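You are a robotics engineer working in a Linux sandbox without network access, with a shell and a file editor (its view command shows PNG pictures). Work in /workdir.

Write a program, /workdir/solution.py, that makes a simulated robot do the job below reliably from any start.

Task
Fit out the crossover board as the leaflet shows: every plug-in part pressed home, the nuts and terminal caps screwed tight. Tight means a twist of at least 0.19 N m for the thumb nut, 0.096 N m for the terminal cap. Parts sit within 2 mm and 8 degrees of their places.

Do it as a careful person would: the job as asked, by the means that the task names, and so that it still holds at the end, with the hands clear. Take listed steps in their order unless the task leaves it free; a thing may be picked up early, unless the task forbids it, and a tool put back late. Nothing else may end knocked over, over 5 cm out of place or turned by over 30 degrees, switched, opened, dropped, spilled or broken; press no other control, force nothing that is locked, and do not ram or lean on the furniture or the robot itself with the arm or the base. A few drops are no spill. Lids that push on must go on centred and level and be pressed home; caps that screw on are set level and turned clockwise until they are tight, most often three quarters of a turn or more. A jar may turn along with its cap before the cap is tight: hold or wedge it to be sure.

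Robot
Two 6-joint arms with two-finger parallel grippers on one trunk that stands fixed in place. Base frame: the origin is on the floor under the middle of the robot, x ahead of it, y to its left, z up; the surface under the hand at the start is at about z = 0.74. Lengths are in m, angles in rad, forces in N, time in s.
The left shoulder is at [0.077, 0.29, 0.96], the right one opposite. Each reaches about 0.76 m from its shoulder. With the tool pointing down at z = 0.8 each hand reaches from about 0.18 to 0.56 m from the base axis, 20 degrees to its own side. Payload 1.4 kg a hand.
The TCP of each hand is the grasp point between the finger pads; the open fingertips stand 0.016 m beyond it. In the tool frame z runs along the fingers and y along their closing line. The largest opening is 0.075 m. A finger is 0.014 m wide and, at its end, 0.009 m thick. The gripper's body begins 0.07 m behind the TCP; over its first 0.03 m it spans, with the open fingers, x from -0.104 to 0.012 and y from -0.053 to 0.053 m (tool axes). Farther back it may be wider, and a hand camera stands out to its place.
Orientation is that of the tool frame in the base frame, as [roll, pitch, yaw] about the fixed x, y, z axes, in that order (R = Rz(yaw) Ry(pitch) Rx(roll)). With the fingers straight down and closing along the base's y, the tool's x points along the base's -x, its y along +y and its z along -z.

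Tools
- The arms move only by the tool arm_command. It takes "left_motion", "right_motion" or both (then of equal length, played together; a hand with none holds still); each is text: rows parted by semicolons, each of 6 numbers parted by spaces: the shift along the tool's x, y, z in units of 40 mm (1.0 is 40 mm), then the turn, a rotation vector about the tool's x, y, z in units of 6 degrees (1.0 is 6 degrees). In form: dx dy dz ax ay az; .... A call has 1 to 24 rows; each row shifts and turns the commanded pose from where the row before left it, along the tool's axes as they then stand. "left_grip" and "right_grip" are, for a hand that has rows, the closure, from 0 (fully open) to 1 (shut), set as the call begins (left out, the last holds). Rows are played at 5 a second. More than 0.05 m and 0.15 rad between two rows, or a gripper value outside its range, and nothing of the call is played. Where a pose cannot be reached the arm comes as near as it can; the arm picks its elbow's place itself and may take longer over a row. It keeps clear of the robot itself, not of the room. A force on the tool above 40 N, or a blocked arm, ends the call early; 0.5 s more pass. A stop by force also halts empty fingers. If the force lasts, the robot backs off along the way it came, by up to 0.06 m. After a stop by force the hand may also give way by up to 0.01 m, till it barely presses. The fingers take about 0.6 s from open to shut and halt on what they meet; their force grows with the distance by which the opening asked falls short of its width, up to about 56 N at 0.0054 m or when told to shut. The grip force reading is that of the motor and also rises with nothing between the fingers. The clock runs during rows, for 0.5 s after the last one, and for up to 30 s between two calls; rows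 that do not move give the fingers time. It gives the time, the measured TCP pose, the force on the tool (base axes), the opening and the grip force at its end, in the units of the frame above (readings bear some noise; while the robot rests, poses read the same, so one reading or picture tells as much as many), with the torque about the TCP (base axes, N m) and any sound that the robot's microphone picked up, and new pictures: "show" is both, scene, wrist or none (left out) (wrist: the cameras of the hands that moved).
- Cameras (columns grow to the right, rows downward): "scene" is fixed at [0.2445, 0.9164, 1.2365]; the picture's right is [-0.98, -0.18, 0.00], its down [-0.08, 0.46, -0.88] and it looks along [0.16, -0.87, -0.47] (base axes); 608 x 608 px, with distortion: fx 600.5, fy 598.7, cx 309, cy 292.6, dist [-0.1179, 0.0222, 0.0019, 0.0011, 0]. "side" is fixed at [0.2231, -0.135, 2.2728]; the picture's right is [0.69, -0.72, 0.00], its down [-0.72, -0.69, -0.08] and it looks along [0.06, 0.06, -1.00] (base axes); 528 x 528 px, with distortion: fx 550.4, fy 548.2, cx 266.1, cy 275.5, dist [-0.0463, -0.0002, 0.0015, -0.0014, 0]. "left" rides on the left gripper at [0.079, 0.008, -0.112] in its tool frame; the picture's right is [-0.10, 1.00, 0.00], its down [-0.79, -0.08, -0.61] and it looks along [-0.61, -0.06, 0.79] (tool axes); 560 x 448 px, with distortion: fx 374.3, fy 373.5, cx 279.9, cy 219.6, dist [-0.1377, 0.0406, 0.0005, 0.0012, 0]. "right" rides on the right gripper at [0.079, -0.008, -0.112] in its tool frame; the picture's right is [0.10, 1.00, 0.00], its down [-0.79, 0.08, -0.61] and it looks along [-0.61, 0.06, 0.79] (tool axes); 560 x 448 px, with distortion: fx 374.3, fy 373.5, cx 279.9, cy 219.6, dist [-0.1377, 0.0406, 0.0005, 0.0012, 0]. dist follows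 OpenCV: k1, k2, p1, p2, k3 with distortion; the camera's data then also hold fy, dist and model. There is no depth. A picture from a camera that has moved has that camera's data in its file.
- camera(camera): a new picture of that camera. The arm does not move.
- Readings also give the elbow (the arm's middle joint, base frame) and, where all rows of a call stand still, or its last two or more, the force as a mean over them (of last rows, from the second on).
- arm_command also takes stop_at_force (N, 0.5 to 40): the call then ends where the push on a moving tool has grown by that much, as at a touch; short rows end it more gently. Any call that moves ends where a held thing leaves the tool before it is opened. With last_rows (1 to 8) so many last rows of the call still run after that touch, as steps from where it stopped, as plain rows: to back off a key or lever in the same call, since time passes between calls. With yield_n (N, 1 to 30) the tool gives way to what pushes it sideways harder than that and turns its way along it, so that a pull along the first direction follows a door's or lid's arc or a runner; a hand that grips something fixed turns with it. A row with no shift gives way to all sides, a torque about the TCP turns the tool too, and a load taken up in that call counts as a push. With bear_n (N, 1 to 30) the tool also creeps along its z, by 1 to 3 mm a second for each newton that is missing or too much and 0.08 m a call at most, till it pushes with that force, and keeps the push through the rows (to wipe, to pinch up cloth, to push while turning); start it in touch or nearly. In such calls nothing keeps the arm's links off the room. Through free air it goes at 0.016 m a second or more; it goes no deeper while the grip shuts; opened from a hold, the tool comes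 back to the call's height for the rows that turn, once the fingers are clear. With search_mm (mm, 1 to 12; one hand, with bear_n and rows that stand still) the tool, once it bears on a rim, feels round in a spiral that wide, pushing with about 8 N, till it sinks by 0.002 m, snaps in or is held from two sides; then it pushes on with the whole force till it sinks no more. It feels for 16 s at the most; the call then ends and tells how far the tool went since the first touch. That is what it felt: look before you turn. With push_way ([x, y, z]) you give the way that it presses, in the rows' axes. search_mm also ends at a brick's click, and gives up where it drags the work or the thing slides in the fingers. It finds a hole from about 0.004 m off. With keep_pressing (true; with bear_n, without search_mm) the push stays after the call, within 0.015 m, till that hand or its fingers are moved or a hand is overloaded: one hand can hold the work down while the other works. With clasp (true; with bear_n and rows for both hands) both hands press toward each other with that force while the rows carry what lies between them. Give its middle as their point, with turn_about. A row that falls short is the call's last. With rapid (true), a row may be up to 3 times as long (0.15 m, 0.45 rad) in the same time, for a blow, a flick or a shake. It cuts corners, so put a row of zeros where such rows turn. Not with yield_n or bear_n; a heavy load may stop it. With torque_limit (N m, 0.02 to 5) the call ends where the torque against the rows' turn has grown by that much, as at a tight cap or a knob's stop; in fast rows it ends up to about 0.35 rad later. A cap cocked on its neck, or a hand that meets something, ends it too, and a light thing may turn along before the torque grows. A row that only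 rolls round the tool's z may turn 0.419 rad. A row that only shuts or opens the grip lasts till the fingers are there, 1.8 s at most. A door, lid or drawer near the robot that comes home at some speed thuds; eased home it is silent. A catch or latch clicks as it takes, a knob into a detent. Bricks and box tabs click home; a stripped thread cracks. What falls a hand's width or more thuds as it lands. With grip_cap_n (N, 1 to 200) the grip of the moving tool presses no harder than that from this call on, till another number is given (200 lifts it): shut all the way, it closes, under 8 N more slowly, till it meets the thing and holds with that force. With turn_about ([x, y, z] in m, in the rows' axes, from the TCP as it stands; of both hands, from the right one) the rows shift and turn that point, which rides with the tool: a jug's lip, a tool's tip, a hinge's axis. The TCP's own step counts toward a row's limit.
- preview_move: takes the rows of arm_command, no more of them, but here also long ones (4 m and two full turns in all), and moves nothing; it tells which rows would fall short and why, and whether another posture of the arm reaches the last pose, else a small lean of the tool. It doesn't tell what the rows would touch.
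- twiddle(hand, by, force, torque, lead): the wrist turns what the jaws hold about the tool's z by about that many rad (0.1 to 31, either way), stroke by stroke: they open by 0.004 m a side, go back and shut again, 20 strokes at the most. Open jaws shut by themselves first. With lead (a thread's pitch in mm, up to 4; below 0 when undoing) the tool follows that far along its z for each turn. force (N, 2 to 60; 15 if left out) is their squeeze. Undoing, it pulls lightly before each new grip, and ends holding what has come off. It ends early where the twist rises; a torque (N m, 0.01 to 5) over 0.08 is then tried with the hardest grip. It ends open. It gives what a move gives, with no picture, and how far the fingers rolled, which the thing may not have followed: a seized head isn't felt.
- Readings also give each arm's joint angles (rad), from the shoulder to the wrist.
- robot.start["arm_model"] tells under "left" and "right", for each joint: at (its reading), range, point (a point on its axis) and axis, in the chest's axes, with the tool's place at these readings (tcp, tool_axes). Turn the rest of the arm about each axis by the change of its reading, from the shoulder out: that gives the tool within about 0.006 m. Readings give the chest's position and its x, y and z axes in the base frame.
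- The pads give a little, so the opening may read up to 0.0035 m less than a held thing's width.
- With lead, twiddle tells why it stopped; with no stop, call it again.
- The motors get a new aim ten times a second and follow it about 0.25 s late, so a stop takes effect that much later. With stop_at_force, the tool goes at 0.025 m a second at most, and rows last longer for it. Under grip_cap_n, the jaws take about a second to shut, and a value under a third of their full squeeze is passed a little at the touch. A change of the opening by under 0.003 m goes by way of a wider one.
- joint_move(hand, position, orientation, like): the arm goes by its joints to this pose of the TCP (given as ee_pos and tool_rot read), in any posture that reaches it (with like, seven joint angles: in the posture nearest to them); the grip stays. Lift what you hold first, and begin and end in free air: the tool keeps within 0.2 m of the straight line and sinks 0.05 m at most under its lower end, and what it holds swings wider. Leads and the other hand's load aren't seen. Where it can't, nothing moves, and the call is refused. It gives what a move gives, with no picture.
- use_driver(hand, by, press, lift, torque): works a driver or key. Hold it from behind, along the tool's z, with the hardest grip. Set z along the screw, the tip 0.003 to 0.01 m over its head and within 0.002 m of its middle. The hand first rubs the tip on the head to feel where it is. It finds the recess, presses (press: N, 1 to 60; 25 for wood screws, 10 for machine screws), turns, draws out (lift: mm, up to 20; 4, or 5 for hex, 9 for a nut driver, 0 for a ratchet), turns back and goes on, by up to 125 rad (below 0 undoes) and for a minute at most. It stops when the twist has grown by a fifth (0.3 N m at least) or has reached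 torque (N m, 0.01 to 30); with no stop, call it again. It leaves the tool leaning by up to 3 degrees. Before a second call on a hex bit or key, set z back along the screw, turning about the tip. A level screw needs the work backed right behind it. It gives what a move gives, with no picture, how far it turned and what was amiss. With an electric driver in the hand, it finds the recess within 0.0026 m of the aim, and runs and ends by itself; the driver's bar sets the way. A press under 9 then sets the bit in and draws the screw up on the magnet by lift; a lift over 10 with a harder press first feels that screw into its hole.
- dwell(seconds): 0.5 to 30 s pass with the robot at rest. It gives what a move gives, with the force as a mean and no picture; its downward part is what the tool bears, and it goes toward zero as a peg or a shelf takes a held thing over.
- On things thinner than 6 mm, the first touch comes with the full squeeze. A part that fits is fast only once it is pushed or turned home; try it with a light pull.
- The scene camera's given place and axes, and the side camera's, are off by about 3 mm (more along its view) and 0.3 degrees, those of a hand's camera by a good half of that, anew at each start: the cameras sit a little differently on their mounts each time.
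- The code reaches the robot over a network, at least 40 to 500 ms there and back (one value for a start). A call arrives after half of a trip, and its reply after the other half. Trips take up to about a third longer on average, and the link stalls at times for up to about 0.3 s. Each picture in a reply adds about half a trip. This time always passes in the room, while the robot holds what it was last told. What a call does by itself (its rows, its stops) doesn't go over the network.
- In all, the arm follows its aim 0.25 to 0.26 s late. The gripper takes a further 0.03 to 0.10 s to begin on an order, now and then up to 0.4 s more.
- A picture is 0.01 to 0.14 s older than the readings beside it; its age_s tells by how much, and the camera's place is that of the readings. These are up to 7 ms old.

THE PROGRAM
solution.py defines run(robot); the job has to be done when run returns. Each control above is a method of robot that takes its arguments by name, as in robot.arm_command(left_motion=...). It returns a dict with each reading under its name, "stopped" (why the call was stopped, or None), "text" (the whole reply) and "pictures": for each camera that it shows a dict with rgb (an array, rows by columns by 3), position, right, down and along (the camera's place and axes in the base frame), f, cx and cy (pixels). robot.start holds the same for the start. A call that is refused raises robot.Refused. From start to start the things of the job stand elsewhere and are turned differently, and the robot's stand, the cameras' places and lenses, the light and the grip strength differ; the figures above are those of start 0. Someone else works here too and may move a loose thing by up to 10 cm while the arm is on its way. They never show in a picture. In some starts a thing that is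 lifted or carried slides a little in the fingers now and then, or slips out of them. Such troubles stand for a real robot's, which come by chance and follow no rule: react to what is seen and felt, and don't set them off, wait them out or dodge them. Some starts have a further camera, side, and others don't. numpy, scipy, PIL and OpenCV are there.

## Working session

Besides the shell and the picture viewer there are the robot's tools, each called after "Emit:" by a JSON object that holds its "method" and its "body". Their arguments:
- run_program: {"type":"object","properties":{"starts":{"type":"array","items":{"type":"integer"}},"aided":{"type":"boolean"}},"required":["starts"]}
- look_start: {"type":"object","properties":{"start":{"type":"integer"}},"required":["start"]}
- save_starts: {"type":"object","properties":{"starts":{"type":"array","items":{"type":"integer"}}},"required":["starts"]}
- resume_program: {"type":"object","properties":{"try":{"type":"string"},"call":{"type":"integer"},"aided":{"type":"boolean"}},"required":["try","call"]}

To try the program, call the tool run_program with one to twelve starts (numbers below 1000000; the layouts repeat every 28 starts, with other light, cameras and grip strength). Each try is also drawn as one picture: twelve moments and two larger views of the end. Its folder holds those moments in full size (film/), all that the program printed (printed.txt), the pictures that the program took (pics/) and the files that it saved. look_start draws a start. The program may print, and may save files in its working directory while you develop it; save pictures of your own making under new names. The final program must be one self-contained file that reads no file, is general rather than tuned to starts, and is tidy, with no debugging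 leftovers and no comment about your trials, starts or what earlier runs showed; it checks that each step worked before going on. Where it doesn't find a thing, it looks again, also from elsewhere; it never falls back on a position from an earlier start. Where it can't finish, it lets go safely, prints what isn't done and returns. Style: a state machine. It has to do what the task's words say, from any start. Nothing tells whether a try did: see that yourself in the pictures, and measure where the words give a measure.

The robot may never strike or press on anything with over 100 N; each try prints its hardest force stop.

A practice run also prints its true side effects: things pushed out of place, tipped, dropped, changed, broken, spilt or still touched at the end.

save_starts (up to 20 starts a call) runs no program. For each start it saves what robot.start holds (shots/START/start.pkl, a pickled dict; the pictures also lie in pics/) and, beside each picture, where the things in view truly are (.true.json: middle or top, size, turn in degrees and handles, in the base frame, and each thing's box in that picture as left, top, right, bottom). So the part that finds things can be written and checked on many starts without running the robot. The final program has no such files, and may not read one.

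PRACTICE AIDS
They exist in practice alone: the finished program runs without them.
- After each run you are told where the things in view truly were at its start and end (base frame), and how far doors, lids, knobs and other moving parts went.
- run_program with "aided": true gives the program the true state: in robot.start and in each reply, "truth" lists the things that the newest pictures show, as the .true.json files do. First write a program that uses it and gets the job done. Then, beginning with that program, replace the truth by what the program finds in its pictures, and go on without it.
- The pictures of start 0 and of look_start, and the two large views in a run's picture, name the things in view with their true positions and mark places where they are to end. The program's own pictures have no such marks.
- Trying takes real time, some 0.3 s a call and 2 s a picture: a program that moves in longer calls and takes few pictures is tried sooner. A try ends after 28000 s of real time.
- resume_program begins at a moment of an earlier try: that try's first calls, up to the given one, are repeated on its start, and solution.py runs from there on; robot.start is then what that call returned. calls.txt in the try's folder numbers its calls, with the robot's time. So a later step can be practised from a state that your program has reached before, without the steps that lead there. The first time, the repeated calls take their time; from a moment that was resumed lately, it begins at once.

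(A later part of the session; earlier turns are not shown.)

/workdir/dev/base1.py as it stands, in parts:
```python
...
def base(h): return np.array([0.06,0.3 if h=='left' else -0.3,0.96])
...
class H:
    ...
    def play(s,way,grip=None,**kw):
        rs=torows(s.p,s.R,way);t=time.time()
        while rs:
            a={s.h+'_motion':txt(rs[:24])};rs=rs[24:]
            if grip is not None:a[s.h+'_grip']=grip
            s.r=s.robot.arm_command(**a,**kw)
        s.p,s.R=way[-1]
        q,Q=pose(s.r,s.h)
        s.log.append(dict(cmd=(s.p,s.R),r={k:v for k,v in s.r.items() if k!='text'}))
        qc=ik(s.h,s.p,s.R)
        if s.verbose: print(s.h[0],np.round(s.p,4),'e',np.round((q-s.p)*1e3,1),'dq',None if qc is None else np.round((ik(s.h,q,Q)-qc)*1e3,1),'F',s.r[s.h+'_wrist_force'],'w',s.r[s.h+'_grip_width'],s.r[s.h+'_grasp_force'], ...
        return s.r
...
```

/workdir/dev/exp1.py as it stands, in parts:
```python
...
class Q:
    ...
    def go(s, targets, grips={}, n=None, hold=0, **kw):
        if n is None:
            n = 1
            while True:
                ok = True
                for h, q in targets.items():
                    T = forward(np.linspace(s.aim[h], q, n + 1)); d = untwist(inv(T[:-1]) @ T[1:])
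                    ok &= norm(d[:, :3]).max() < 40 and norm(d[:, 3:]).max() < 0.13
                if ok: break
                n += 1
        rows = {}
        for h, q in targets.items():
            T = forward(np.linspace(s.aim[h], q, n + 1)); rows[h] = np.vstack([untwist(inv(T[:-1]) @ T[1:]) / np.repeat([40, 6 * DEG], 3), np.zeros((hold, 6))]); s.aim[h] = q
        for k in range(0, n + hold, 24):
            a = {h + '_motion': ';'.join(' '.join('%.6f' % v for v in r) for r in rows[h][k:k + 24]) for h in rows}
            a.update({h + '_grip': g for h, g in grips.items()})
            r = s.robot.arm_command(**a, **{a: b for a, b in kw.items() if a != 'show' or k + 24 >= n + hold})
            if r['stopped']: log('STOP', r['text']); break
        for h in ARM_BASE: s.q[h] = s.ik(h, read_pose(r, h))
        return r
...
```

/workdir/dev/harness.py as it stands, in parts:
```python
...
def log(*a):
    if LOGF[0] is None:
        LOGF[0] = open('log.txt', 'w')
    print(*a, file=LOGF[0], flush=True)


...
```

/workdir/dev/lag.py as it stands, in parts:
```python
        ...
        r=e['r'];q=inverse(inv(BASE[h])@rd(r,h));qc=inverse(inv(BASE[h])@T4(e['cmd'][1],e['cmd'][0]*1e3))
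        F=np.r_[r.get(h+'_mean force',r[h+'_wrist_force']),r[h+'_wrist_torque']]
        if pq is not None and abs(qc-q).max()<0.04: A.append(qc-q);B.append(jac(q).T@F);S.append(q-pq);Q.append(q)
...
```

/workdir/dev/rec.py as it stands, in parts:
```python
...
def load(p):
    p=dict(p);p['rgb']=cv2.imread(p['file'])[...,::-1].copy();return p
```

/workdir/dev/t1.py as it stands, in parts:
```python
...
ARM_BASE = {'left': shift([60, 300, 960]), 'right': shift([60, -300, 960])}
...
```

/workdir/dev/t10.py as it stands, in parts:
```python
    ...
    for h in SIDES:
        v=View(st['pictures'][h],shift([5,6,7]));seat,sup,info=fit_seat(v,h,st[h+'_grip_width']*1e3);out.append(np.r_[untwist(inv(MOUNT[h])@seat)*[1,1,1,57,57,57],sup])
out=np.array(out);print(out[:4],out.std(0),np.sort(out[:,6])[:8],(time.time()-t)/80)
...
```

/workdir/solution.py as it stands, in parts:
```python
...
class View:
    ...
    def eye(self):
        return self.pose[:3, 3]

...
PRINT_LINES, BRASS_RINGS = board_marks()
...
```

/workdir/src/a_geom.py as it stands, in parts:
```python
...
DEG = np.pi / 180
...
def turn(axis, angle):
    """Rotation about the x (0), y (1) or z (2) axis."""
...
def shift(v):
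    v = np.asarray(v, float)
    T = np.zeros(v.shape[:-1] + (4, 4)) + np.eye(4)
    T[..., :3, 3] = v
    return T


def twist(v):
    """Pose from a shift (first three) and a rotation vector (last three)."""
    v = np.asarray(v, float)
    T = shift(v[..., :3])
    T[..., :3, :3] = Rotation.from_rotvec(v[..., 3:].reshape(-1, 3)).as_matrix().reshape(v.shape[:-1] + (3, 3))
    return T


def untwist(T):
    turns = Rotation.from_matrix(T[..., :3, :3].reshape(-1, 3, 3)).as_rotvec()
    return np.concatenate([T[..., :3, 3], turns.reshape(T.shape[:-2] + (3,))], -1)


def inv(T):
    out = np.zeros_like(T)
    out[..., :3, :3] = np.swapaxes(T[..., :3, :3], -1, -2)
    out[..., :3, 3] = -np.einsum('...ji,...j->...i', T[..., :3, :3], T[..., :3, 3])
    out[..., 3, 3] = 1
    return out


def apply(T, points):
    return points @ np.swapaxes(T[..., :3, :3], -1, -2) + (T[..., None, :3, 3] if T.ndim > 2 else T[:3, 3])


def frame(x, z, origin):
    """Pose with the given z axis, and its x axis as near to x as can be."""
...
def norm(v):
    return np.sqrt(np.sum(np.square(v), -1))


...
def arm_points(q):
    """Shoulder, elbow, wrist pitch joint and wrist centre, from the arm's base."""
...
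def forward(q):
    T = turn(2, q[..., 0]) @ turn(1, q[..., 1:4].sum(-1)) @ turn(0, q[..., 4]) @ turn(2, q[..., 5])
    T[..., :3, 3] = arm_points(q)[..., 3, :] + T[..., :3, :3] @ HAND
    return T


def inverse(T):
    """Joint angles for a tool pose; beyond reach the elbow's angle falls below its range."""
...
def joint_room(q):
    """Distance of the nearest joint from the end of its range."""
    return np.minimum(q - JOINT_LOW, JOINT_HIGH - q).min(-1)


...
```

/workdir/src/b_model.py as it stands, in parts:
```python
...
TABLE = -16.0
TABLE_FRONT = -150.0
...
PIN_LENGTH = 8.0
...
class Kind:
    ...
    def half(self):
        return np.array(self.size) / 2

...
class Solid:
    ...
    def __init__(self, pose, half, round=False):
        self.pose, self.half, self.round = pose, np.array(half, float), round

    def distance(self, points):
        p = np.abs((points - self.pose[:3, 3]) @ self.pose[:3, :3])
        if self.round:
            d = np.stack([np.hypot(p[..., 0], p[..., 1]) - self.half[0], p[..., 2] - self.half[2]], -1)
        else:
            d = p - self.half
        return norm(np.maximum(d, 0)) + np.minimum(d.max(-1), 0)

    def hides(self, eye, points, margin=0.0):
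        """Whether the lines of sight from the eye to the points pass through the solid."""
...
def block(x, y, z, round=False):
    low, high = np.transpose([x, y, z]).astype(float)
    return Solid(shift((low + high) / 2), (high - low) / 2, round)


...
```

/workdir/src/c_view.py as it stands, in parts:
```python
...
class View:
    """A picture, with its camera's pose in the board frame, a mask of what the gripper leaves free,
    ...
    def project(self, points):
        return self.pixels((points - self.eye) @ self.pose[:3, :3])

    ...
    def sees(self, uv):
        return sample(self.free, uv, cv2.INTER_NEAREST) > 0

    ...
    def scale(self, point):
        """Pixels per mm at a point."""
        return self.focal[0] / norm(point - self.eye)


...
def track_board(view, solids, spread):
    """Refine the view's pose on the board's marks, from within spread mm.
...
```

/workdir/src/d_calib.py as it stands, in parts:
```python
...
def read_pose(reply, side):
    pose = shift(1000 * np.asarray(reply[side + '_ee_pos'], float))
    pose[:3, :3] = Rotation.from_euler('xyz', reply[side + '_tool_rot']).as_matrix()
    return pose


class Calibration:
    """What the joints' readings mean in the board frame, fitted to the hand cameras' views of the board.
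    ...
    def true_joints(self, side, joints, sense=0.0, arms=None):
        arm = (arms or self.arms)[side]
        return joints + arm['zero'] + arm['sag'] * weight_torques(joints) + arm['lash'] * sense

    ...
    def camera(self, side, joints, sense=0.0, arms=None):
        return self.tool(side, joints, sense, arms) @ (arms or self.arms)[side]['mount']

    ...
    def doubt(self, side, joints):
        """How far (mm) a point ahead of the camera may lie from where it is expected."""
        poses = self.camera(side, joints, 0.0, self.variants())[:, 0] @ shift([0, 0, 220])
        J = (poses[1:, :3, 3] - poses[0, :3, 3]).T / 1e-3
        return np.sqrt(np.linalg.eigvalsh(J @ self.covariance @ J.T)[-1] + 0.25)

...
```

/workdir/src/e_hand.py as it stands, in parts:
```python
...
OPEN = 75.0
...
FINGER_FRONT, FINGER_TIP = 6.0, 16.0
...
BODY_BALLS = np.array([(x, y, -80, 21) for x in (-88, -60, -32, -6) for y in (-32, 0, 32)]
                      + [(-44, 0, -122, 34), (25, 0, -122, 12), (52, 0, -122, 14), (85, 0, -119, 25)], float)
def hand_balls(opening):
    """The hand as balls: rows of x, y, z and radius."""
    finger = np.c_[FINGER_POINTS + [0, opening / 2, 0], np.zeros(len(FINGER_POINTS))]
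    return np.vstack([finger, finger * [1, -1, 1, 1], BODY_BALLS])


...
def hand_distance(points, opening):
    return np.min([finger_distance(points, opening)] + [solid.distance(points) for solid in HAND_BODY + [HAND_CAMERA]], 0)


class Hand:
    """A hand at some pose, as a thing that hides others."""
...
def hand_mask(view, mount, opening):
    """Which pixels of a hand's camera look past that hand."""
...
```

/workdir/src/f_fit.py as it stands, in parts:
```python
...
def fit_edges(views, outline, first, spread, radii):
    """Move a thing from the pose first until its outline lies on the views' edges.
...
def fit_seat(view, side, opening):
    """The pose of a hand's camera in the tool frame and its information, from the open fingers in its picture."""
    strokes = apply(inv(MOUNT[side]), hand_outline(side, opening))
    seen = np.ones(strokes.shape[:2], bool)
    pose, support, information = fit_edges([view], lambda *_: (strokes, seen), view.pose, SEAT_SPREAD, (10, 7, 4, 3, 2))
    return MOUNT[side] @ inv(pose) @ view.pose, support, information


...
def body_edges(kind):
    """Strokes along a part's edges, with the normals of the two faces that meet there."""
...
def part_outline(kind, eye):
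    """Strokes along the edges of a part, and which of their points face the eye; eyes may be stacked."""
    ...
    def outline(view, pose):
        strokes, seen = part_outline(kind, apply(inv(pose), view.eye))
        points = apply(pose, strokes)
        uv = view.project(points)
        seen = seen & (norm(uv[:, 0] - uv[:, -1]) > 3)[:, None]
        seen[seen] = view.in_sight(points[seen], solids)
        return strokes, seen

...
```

View /workdir/dev/t.png

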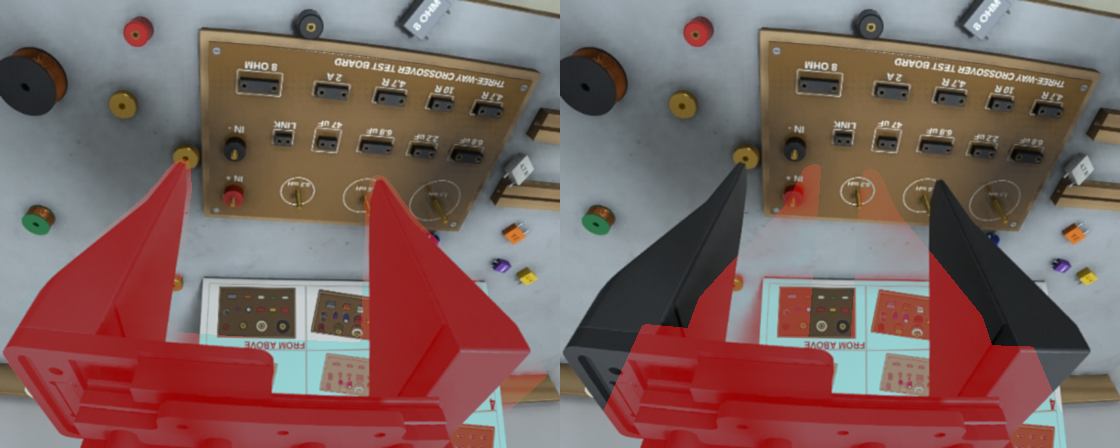

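```bash
cd /workdir && python - <<'E'
s=open('src/f_fit.py').read()
s=s.replace('''    pose, support, information = fit_edges([view], lambda *_: (strokes, seen), view.pose, SEAT_SPREAD, (10, 7, 4, 3, 2))
    return MOUNT[side] @ inv(pose) @ view.pose, support, information
''','''    fits = [fit_edges([view], lambda *_: (strokes, seen), view.pose @ shift([0, *step]), SEAT_SPREAD, (12, 8, 5, 3, 2))
            for step in ((0, 0), (2, -2.5), (-2, 2.5))]
    pose, support, information = max(fits, key=lambda fit: fit[1])
    return MOUNT[side] @ inv(pose) @ view.pose, support, information
''')
s+='''

def edge_maps(view, corner, size):
    """How strong an edge of each of eight directions is near each pixel of a square of the picture."""
    patch = cv2.getRectSubPix(view.rgb, (size, size), tuple(corner + (size - 1) / 2))
    light = cv2.GaussianBlur(np.log(patch.astype(np.float32) + 25), (0, 0), 0.8)
    gx, gy = (cv2.Sobel(light, cv2.CV_32F, *order, scale=0.25) for order in ((1, 0), (0, 1)))
    strength = [norm(gx * np.float32(np.cos(a)) + gy * np.float32(np.sin(a))) for a in np.arange(8) * np.pi / 8]
    maps = [np.maximum(strength[k] - 1.5 * strength[k - 4] - 0.012, 0) for k in range(8)]
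    return np.array([cv2.GaussianBlur(cv2.dilate(m / (m + 0.05), np.ones((3, 3))), (0, 0), 1.0) for m in maps])


def outline_scores(kind, views, poses, moves, solids):
    """How well the part's outline meets edges in the views, for each of the poses shifted by each of the moves."""
    centre = poses[:, :3, 3].mean(0)
    total, weights = np.zeros((len(poses), len(moves))), np.full(len(poses), 1e-6)
    for view in views:
        strokes, facing = part_outline(kind, apply(inv(poses), view.eye[None])[:, 0])
        points = apply(poses, strokes[:, :, [1, 4]].reshape(len(poses), -1, 3)).reshape(len(poses), -1, 2, 3)
        uv = view.project(points)
        along = uv[:, :, 1] - uv[:, :, 0]
        weight = (facing[:, :, [1, 4]] & view.sees(uv)) * np.minimum(norm(along) / view.scale(centre), 6)[..., None]
        for solid in solids:
            weight *= ~solid.hides(view.eye, points, -2.5)
        direction = np.round(np.arctan2(along[..., 0], -along[..., 1]) / (np.pi / 8)).astype(int) % 8
        steps = np.round(view.project(centre + moves) - view.project(centre)).astype(int)
        size = 2 * int(view.scale(centre) * (norm(kind.half) + 12) + np.abs(steps).max()) + 1
        if size > 500 or not weight.any():
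            continue
        corner = np.round(view.project(centre)) - size // 2
        cells = np.round(uv - corner).astype(int)
        index = ((direction[..., None] * size + cells[..., 1]) * size + cells[..., 0]).reshape(len(poses), -1)
        maps, weight = edge_maps(view, corner, size).ravel(), weight.reshape(len(poses), -1)
        for k in range(len(poses)):
            used = weight[k] > 0
            total[k] += maps.take(index[k, used] + (steps[:, 1] * size + steps[:, 0])[:, None], mode='clip') @ weight[k, used]
        weights += weight.sum(1)
    return total / (weights + 0.15 * np.median(weights))[:, None]


def resting_poses(kind, x, y, level):
    """The ways in which a part can rest on a level surface, as far as its body's outline tells them apart."""
    sides = [turn(1, np.pi / 2)] + [turn(0, np.pi / 2)] * (not kind.round) if kind.pitch else []
    poses = []
    for side in sides + [np.eye(4)]:
        yaws = np.zeros(1) if kind.round and side[2, 2] > 0.9 else np.arange(0, 180, 7.5) * DEG
        poses += list(shift([x, y, level + np.abs(side[2, :3]) @ kind.half]) @ turn(2, yaws) @ side)
    return np.array(poses)


def level_spread(pose, along, yaw):
    """Spread, in a thing's own frame, of a pose that rests on a level surface."""
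    upright = np.abs(pose[2, :3]) > 0.9
    return np.concatenate([np.where(upright, 0.5, along), np.where(upright, yaw, 0.6 * DEG)])


def best_few(poses, moves, scores, count):
    chosen = np.argsort(-scores.max(1))[:count]
    return shift(moves[scores[chosen].argmax(1)]) @ poses[chosen]


def square_grid(reach, step, heights=(0,)):
    line = np.arange(-round(reach / step), round(reach / step) + 1) * step
    return np.stack(np.meshgrid(line, line, heights), -1).reshape(-1, 3).astype(float)


def pin_variants(kind, pose):
    """The poses that give a part's body the same outline."""
    if kind.round:
        return np.concatenate([pose @ turn(0, flip) @ turn(2, np.arange(0, 180, 4) * DEG) for flip in (0, np.pi)])
    return pose @ turn(0, np.arange(0, 360, 90 if kind.size[1] == kind.size[2] else 180) * DEG)
'''
open('src/f_fit.py','w').write(s)
s=open('src/b_model.py').read()
s=s.replace('''        self.pose, self.half, self.round = pose, np.array(half, float), round
''','''        self.pose, self.half, self.round = pose, np.array(half, float), round
        self.centre, self.extent = pose[:3, 3], np.abs(pose[:3, :3]) @ self.half
''')
open('src/b_model.py','w').write(s)
E
cat > src/g_space.py <<'E'
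from f_fit import *


# --------------------------------------------------------------- free space

TABLE_TOP = block((TABLE_FRONT - 5, 900), (-1500, 1500), (TABLE - 40, TABLE))
PEDESTAL = block((-200, 162), (-450, 450), (780, 862))
LINK_BALLS = [(0, 0.5, 42), (0, 1, 48), (1, 0.25, 40), (1, 0.5, 36), (1, 0.75, 36), (1, 1, 44), (2, 1, 40)]


def place_balls(pose, balls):
    centres = apply(pose, balls[:, :3])
    return np.concatenate([centres, np.broadcast_to(balls[:, 3:], centres.shape[:-1] + (1,))], -1)


def link_balls(joints):
    """An arm up to its wrist as balls, from the arm's base."""
    points = arm_points(joints)
    centres = [points[..., k, :] * (1 - share) + points[..., k + 1, :] * share for k, share, _ in LINK_BALLS]
    outward = -(turn(2, joints[..., 0]) @ turn(1, joints[..., 1:4].sum(-1)))[..., :3, 0]
    centres += [points[..., 3, :] + 72 * outward, 0.7 * points[..., 2, :] + 0.3 * points[..., 3, :] + 55 * outward]
    radii = np.array([ball[2] for ball in LINK_BALLS] + [44, 36])
    centres = np.stack(centres, -2)
    return np.concatenate([centres, np.broadcast_to(radii[:, None], centres.shape[:-1] + (1,))], -1)


def part_balls(kind):
    """Points on the corners, edges and pins of a part."""
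    points = body_edges(kind)[0][:, -1]
    if kind.pitch:
        points = np.vstack([points, [[0, y, -kind.half[2] - PIN_LENGTH] for y in (kind.pitch / 2, -kind.pitch / 2)]])
    return np.c_[points, np.ones(len(points))]


def gaps(balls, solids, reach=30.0):
    """The smallest distance of each set of balls from the solids, as far as reach."""
    flat = balls.reshape(-1, 4)
    best = np.full(len(flat), reach)
    low, high = (flat[:, :3] - flat[:, 3:] - reach).T.copy(), (flat[:, :3] + flat[:, 3:] + reach).T.copy()
    lowest, highest = low.min(1, initial=np.inf), high.max(1, initial=-np.inf)
    for solid in solids:
        bottom, top = solid.centre - solid.extent, solid.centre + solid.extent
        if np.all(lowest < top) and np.all(highest > bottom):
            near = np.flatnonzero((low[2] < top[2]) & (low[1] < top[1]) & (high[1] > bottom[1])
                                  & (low[0] < top[0]) & (high[0] > bottom[0]))
            best[near] = np.minimum(best[near], solid.distance(flat[near, :3]) - flat[near, 3])
    return best.reshape(balls.shape[:-1]).min(-1)


def ball_gaps(a, b):
    return (norm(a[..., :, None, :3] - b[..., None, :, :3]) - a[..., :, None, 3] - b[..., None, :, 3]).min((-1, -2))


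def hand_gaps(balls, pose, opening):
    """The smallest distance of each set of balls from a hand."""
    return (hand_distance(apply(inv(pose), balls[..., :3]), opening) - balls[..., 3]).min(-1)


def interpolate(waypoints, step=0.07):
    """Joint angles in small steps along straight lines between the waypoints."""
    path = [waypoints[0][None]]
    for a, b in zip(waypoints, waypoints[1:]):
        path.append(np.linspace(a, b, int(np.max(np.abs(b - a) * [1.5, 1.5, 1.2, 0.8, 0.6, 0.4]) / step) + 2)[1:])
    return np.vstack(path)


def between(a, b, count):
    """Poses on the straight way from a to b, without a."""
    return a @ twist(np.linspace(0, 1, count + 1)[1:, None] * untwist(inv(a) @ b))
E
cat > src/h_rig.py <<'E'
from g_space import *


# ----------------------------------------------------------------- the arms

STICTION = np.array([3.0, 7.0, 5.0, 4.0, 4.5, 4.5]) * 1e-3
ROW_UNITS = np.repeat([40, 6 * DEG], 3)
ROW_SHIFT, ROW_TURN = 42.0, 0.135


class Trouble(Exception):
    """A step did not work out."""


class Arm:
    """One arm: its readings, the aim that its motors hold, and what it carries."""

    def __init__(self, side, calibration, reply):
        self.side, self.calibration = side, calibration
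        self.joints = self.aim = inverse(inv(ARM_BASE[side]) @ read_pose(reply, side))
        self.sense = np.zeros(6)
        self.trim = np.eye(4)
        self.load = None
        self.read(reply)

    def read(self, reply):
        self.pass_through(inverse(inv(ARM_BASE[self.side]) @ read_pose(reply, self.side)))
        self.opening = 1000 * reply[self.side + '_grip_width']
        self.squeeze = reply[self.side + '_grasp_force']
        self.force = np.array(reply.get(self.side + '_mean force', reply[self.side + '_wrist_force']), float)

    def pass_through(self, joints):
        self.sense = np.clip(self.sense + (joints - self.joints) / 0.003, -1, 1)
        self.joints = joints

    @property
    def pose(self):
        return self.calibration.tool(self.side, self.joints, self.sense) @ self.trim

    @property
    def mount(self):
        return self.calibration.arms[self.side]['mount']

    @property
    def hand(self):
        return Hand(self.pose, self.opening)

    def solve(self, pose):
        return self.calibration.joints(self.side, pose @ inv(self.trim))

    def tool(self, joints):
        return self.calibration.tool(self.side, joints)

    def links(self, joints):
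        balls = link_balls(self.calibration.true_joints(self.side, joints))
        balls[..., :3] = apply(self.calibration.arms[self.side]['origin'], balls[..., :3])
        return balls

    def balls(self, joints, opening=None):
        """The whole arm, with what it carries, as balls."""
        hand = hand_balls(self.opening if opening is None else opening)
        if self.load:
            hand = np.vstack([hand, place_balls(self.load.in_hand, part_balls(self.load.kind))])
        return np.concatenate([self.links(joints), place_balls(self.tool(joints), hand)], -2)

    def can_take(self, joints, room=0.05):
        """Whether the joints are in range, with the hand clear of its own arm."""
        fine = joint_room(joints) > room
        links = link_balls(joints[fine])
        fine[fine] = ((ball_gaps(place_balls(forward(joints[fine]), BODY_BALLS[[0, 2, -1]]), links[:, :6]) > 5)
                      & (links[:, 6, 0] * np.cos(joints[fine][:, 0]) + links[:, 6, 1] * np.sin(joints[fine][:, 0]) > 90))
        return fine

    def aims(self, path):
        """Aims that draw the joints along the path in spite of their friction."""
        slack, aims = self.aim - self.joints, []
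        for joints in path:
            step = joints - self.joints
            slack = np.clip(slack + 1.5 * step, np.minimum(slack, -STICTION), np.maximum(slack, STICTION))
            aims.append(joints + slack)
            self.pass_through(joints)
        return np.array(aims)


def row_text(poses):
    rows = untwist(inv(poses[:-1]) @ poses[1:]) / ROW_UNITS
    return ';'.join(' '.join(f'{value:.6f}' for value in row) for row in rows)


def pace(paths, speed=1.0):
    """Dense joint paths of any lengths as rows of one length that start and end gently."""
    fine = np.linspace(0, 1, 100)

    def at(path, shares):
        return np.stack([np.interp(shares, np.linspace(0, 1, len(path)), column) for column in path.T], -1)

    effort = 1e-6
    for path in paths.values():
        poses = forward(at(path, fine))
        steps = untwist(inv(poses[:-1]) @ poses[1:])
        effort = np.maximum(effort, np.maximum(norm(steps[:, :3]) / ROW_SHIFT, norm(steps[:, 3:]) / ROW_TURN))
    spent = np.concatenate([[0], np.cumsum(effort)])
    count = int(spent[-1] / speed * 1.1 + 1.7)
    weights = np.minimum(1, 0.5 * np.minimum(np.arange(count) + 1.2, count - np.arange(count)))
    shares = np.interp(np.cumsum(weights) / weights.sum() * spent[-1], spent, fine)
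    return {key: at(path, shares) for key, path in paths.items()}


class Rig:
    """Both arms, moved and read in the board frame."""

    def __init__(self, robot):
        self.robot = robot
        self.calibration = Calibration()
        self.arms = [Arm(side, self.calibration, robot.start) for side in SIDES]

    def other(self, arm):
        return self.arms[1 - self.arms.index(arm)]

    def call(self, tool, **arguments):
        reply = getattr(self.robot, tool)(**arguments)
        for arm in self.arms:
            arm.read(reply)
        return reply

    def play(self, aims, grips=None, hold=0, show='none', **options):
        """Send the motors through the aims; grips are openings in mm."""
        aims = {arm: np.vstack([rows] + [rows[-1:]] * hold) for arm, rows in aims.items()}
        count = len(next(iter(aims.values())))
        for first in range(0, count, 24):
            arguments = {arm.side + '_grip': float(np.clip(1 - opening / OPEN, 0, 1)) for arm, opening in (grips or {}).items()}
            for arm, rows in aims.items():
                arguments[arm.side + '_motion'] = row_text(forward(np.vstack([arm.aim, rows[first:first + 24]])))
                arm.aim = rows[first:first + 24][-1]
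            reply = self.call('arm_command', show=show if first + 24 >= count else 'none', **arguments, **options)
            if reply['stopped']:
                self.anchor(*aims)
                break
        return reply

    @staticmethod
    def anchor(*arms):
        """Take it that the motors aim near to where the joints are."""
        for arm in arms:
            arm.aim = arm.joints + np.clip(arm.aim - arm.joints, -1.5 * STICTION, 1.5 * STICTION)

    def follow(self, paths, speed=1.0, **options):
        """Move the arms together along joint paths."""
        rows = pace({arm: np.vstack([arm.joints, path]) for arm, path in paths.items()}, speed)
        return self.play({arm: arm.aims(path) for arm, path in rows.items()}, **options)

    def line(self, arm, pose):
        path = arm.solve(between(arm.pose, pose, 8))
        if joint_room(path).min() < -0.02:
            raise Trouble('a pose is out of reach')
        return path

    def slide(self, arm, pose, speed=0.3, **options):
        """Move the tool on a straight line."""
        return self.follow({arm: self.line(arm, pose)}, speed, **options)

    def settle(self, arm, pose, focus=(0, 0, FINGER_TIP), within=0.45, tries=5):
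        """Nudge the tool until its point focus is where pose puts it."""
        for attempt in range(tries + 1):
            error = untwist(inv(arm.pose @ shift(focus)) @ pose @ shift(focus))
            if attempt == tries or (norm(error[:3]) < within and norm(error[3:]) < within * 1.5 * DEG):
                return norm(error[:3])
            here = self.calibration.joints(arm.side, arm.pose @ inv(arm.trim))
            step = arm.solve(pose) - here
            if attempt or norm(error[:3]) < 1:
                self.play({arm: (arm.aim + step)[None]})
            else:
                self.play({arm: arm.aims([arm.joints + step])})

    def grip(self, arm, opening, **options):
        return self.play({arm: arm.aim[None]}, {arm: opening}, **options)

    def view(self, arm, picture):
        view = View(picture, arm.pose @ arm.mount)
        view.free = hand_mask(view, arm.mount, arm.opening + 2 * bool(arm.load))
        view.hands = [each.hand for each in self.arms]
        return view

    def learn(self, arm, view, solids):
        """Look for the board in a fresh view; where it shows, improve the calibration and the view's pose."""
        calibration, side = self.calibration, arm.side
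        if view.sees(view.project(PRINT_LINES[:, 2])).sum() < 14:
            return False
        found = track_board(view, solids, np.clip(2 * calibration.doubt(side, arm.joints), 1.5, 8))
        if found is None:
            return False
        pose, information = found[:2]
        calibration.add(side, arm.joints, arm.sense, pose, information)
        calibration.fit(1)
        expected = calibration.camera(side, arm.joints, arm.sense) @ PIVOT
        gain = np.linalg.solve(information + np.linalg.inv(3 * calibration.MISFIT), information)
        view.pose = expected @ twist(gain @ untwist(inv(expected) @ pose @ PIVOT)) @ inv(PIVOT)
        arm.trim = inv(calibration.tool(side, arm.joints, arm.sense)) @ view.pose @ inv(arm.mount)
        view.hands = [each.hand for each in self.arms]
        return True
E
```

```text
(no output)
```

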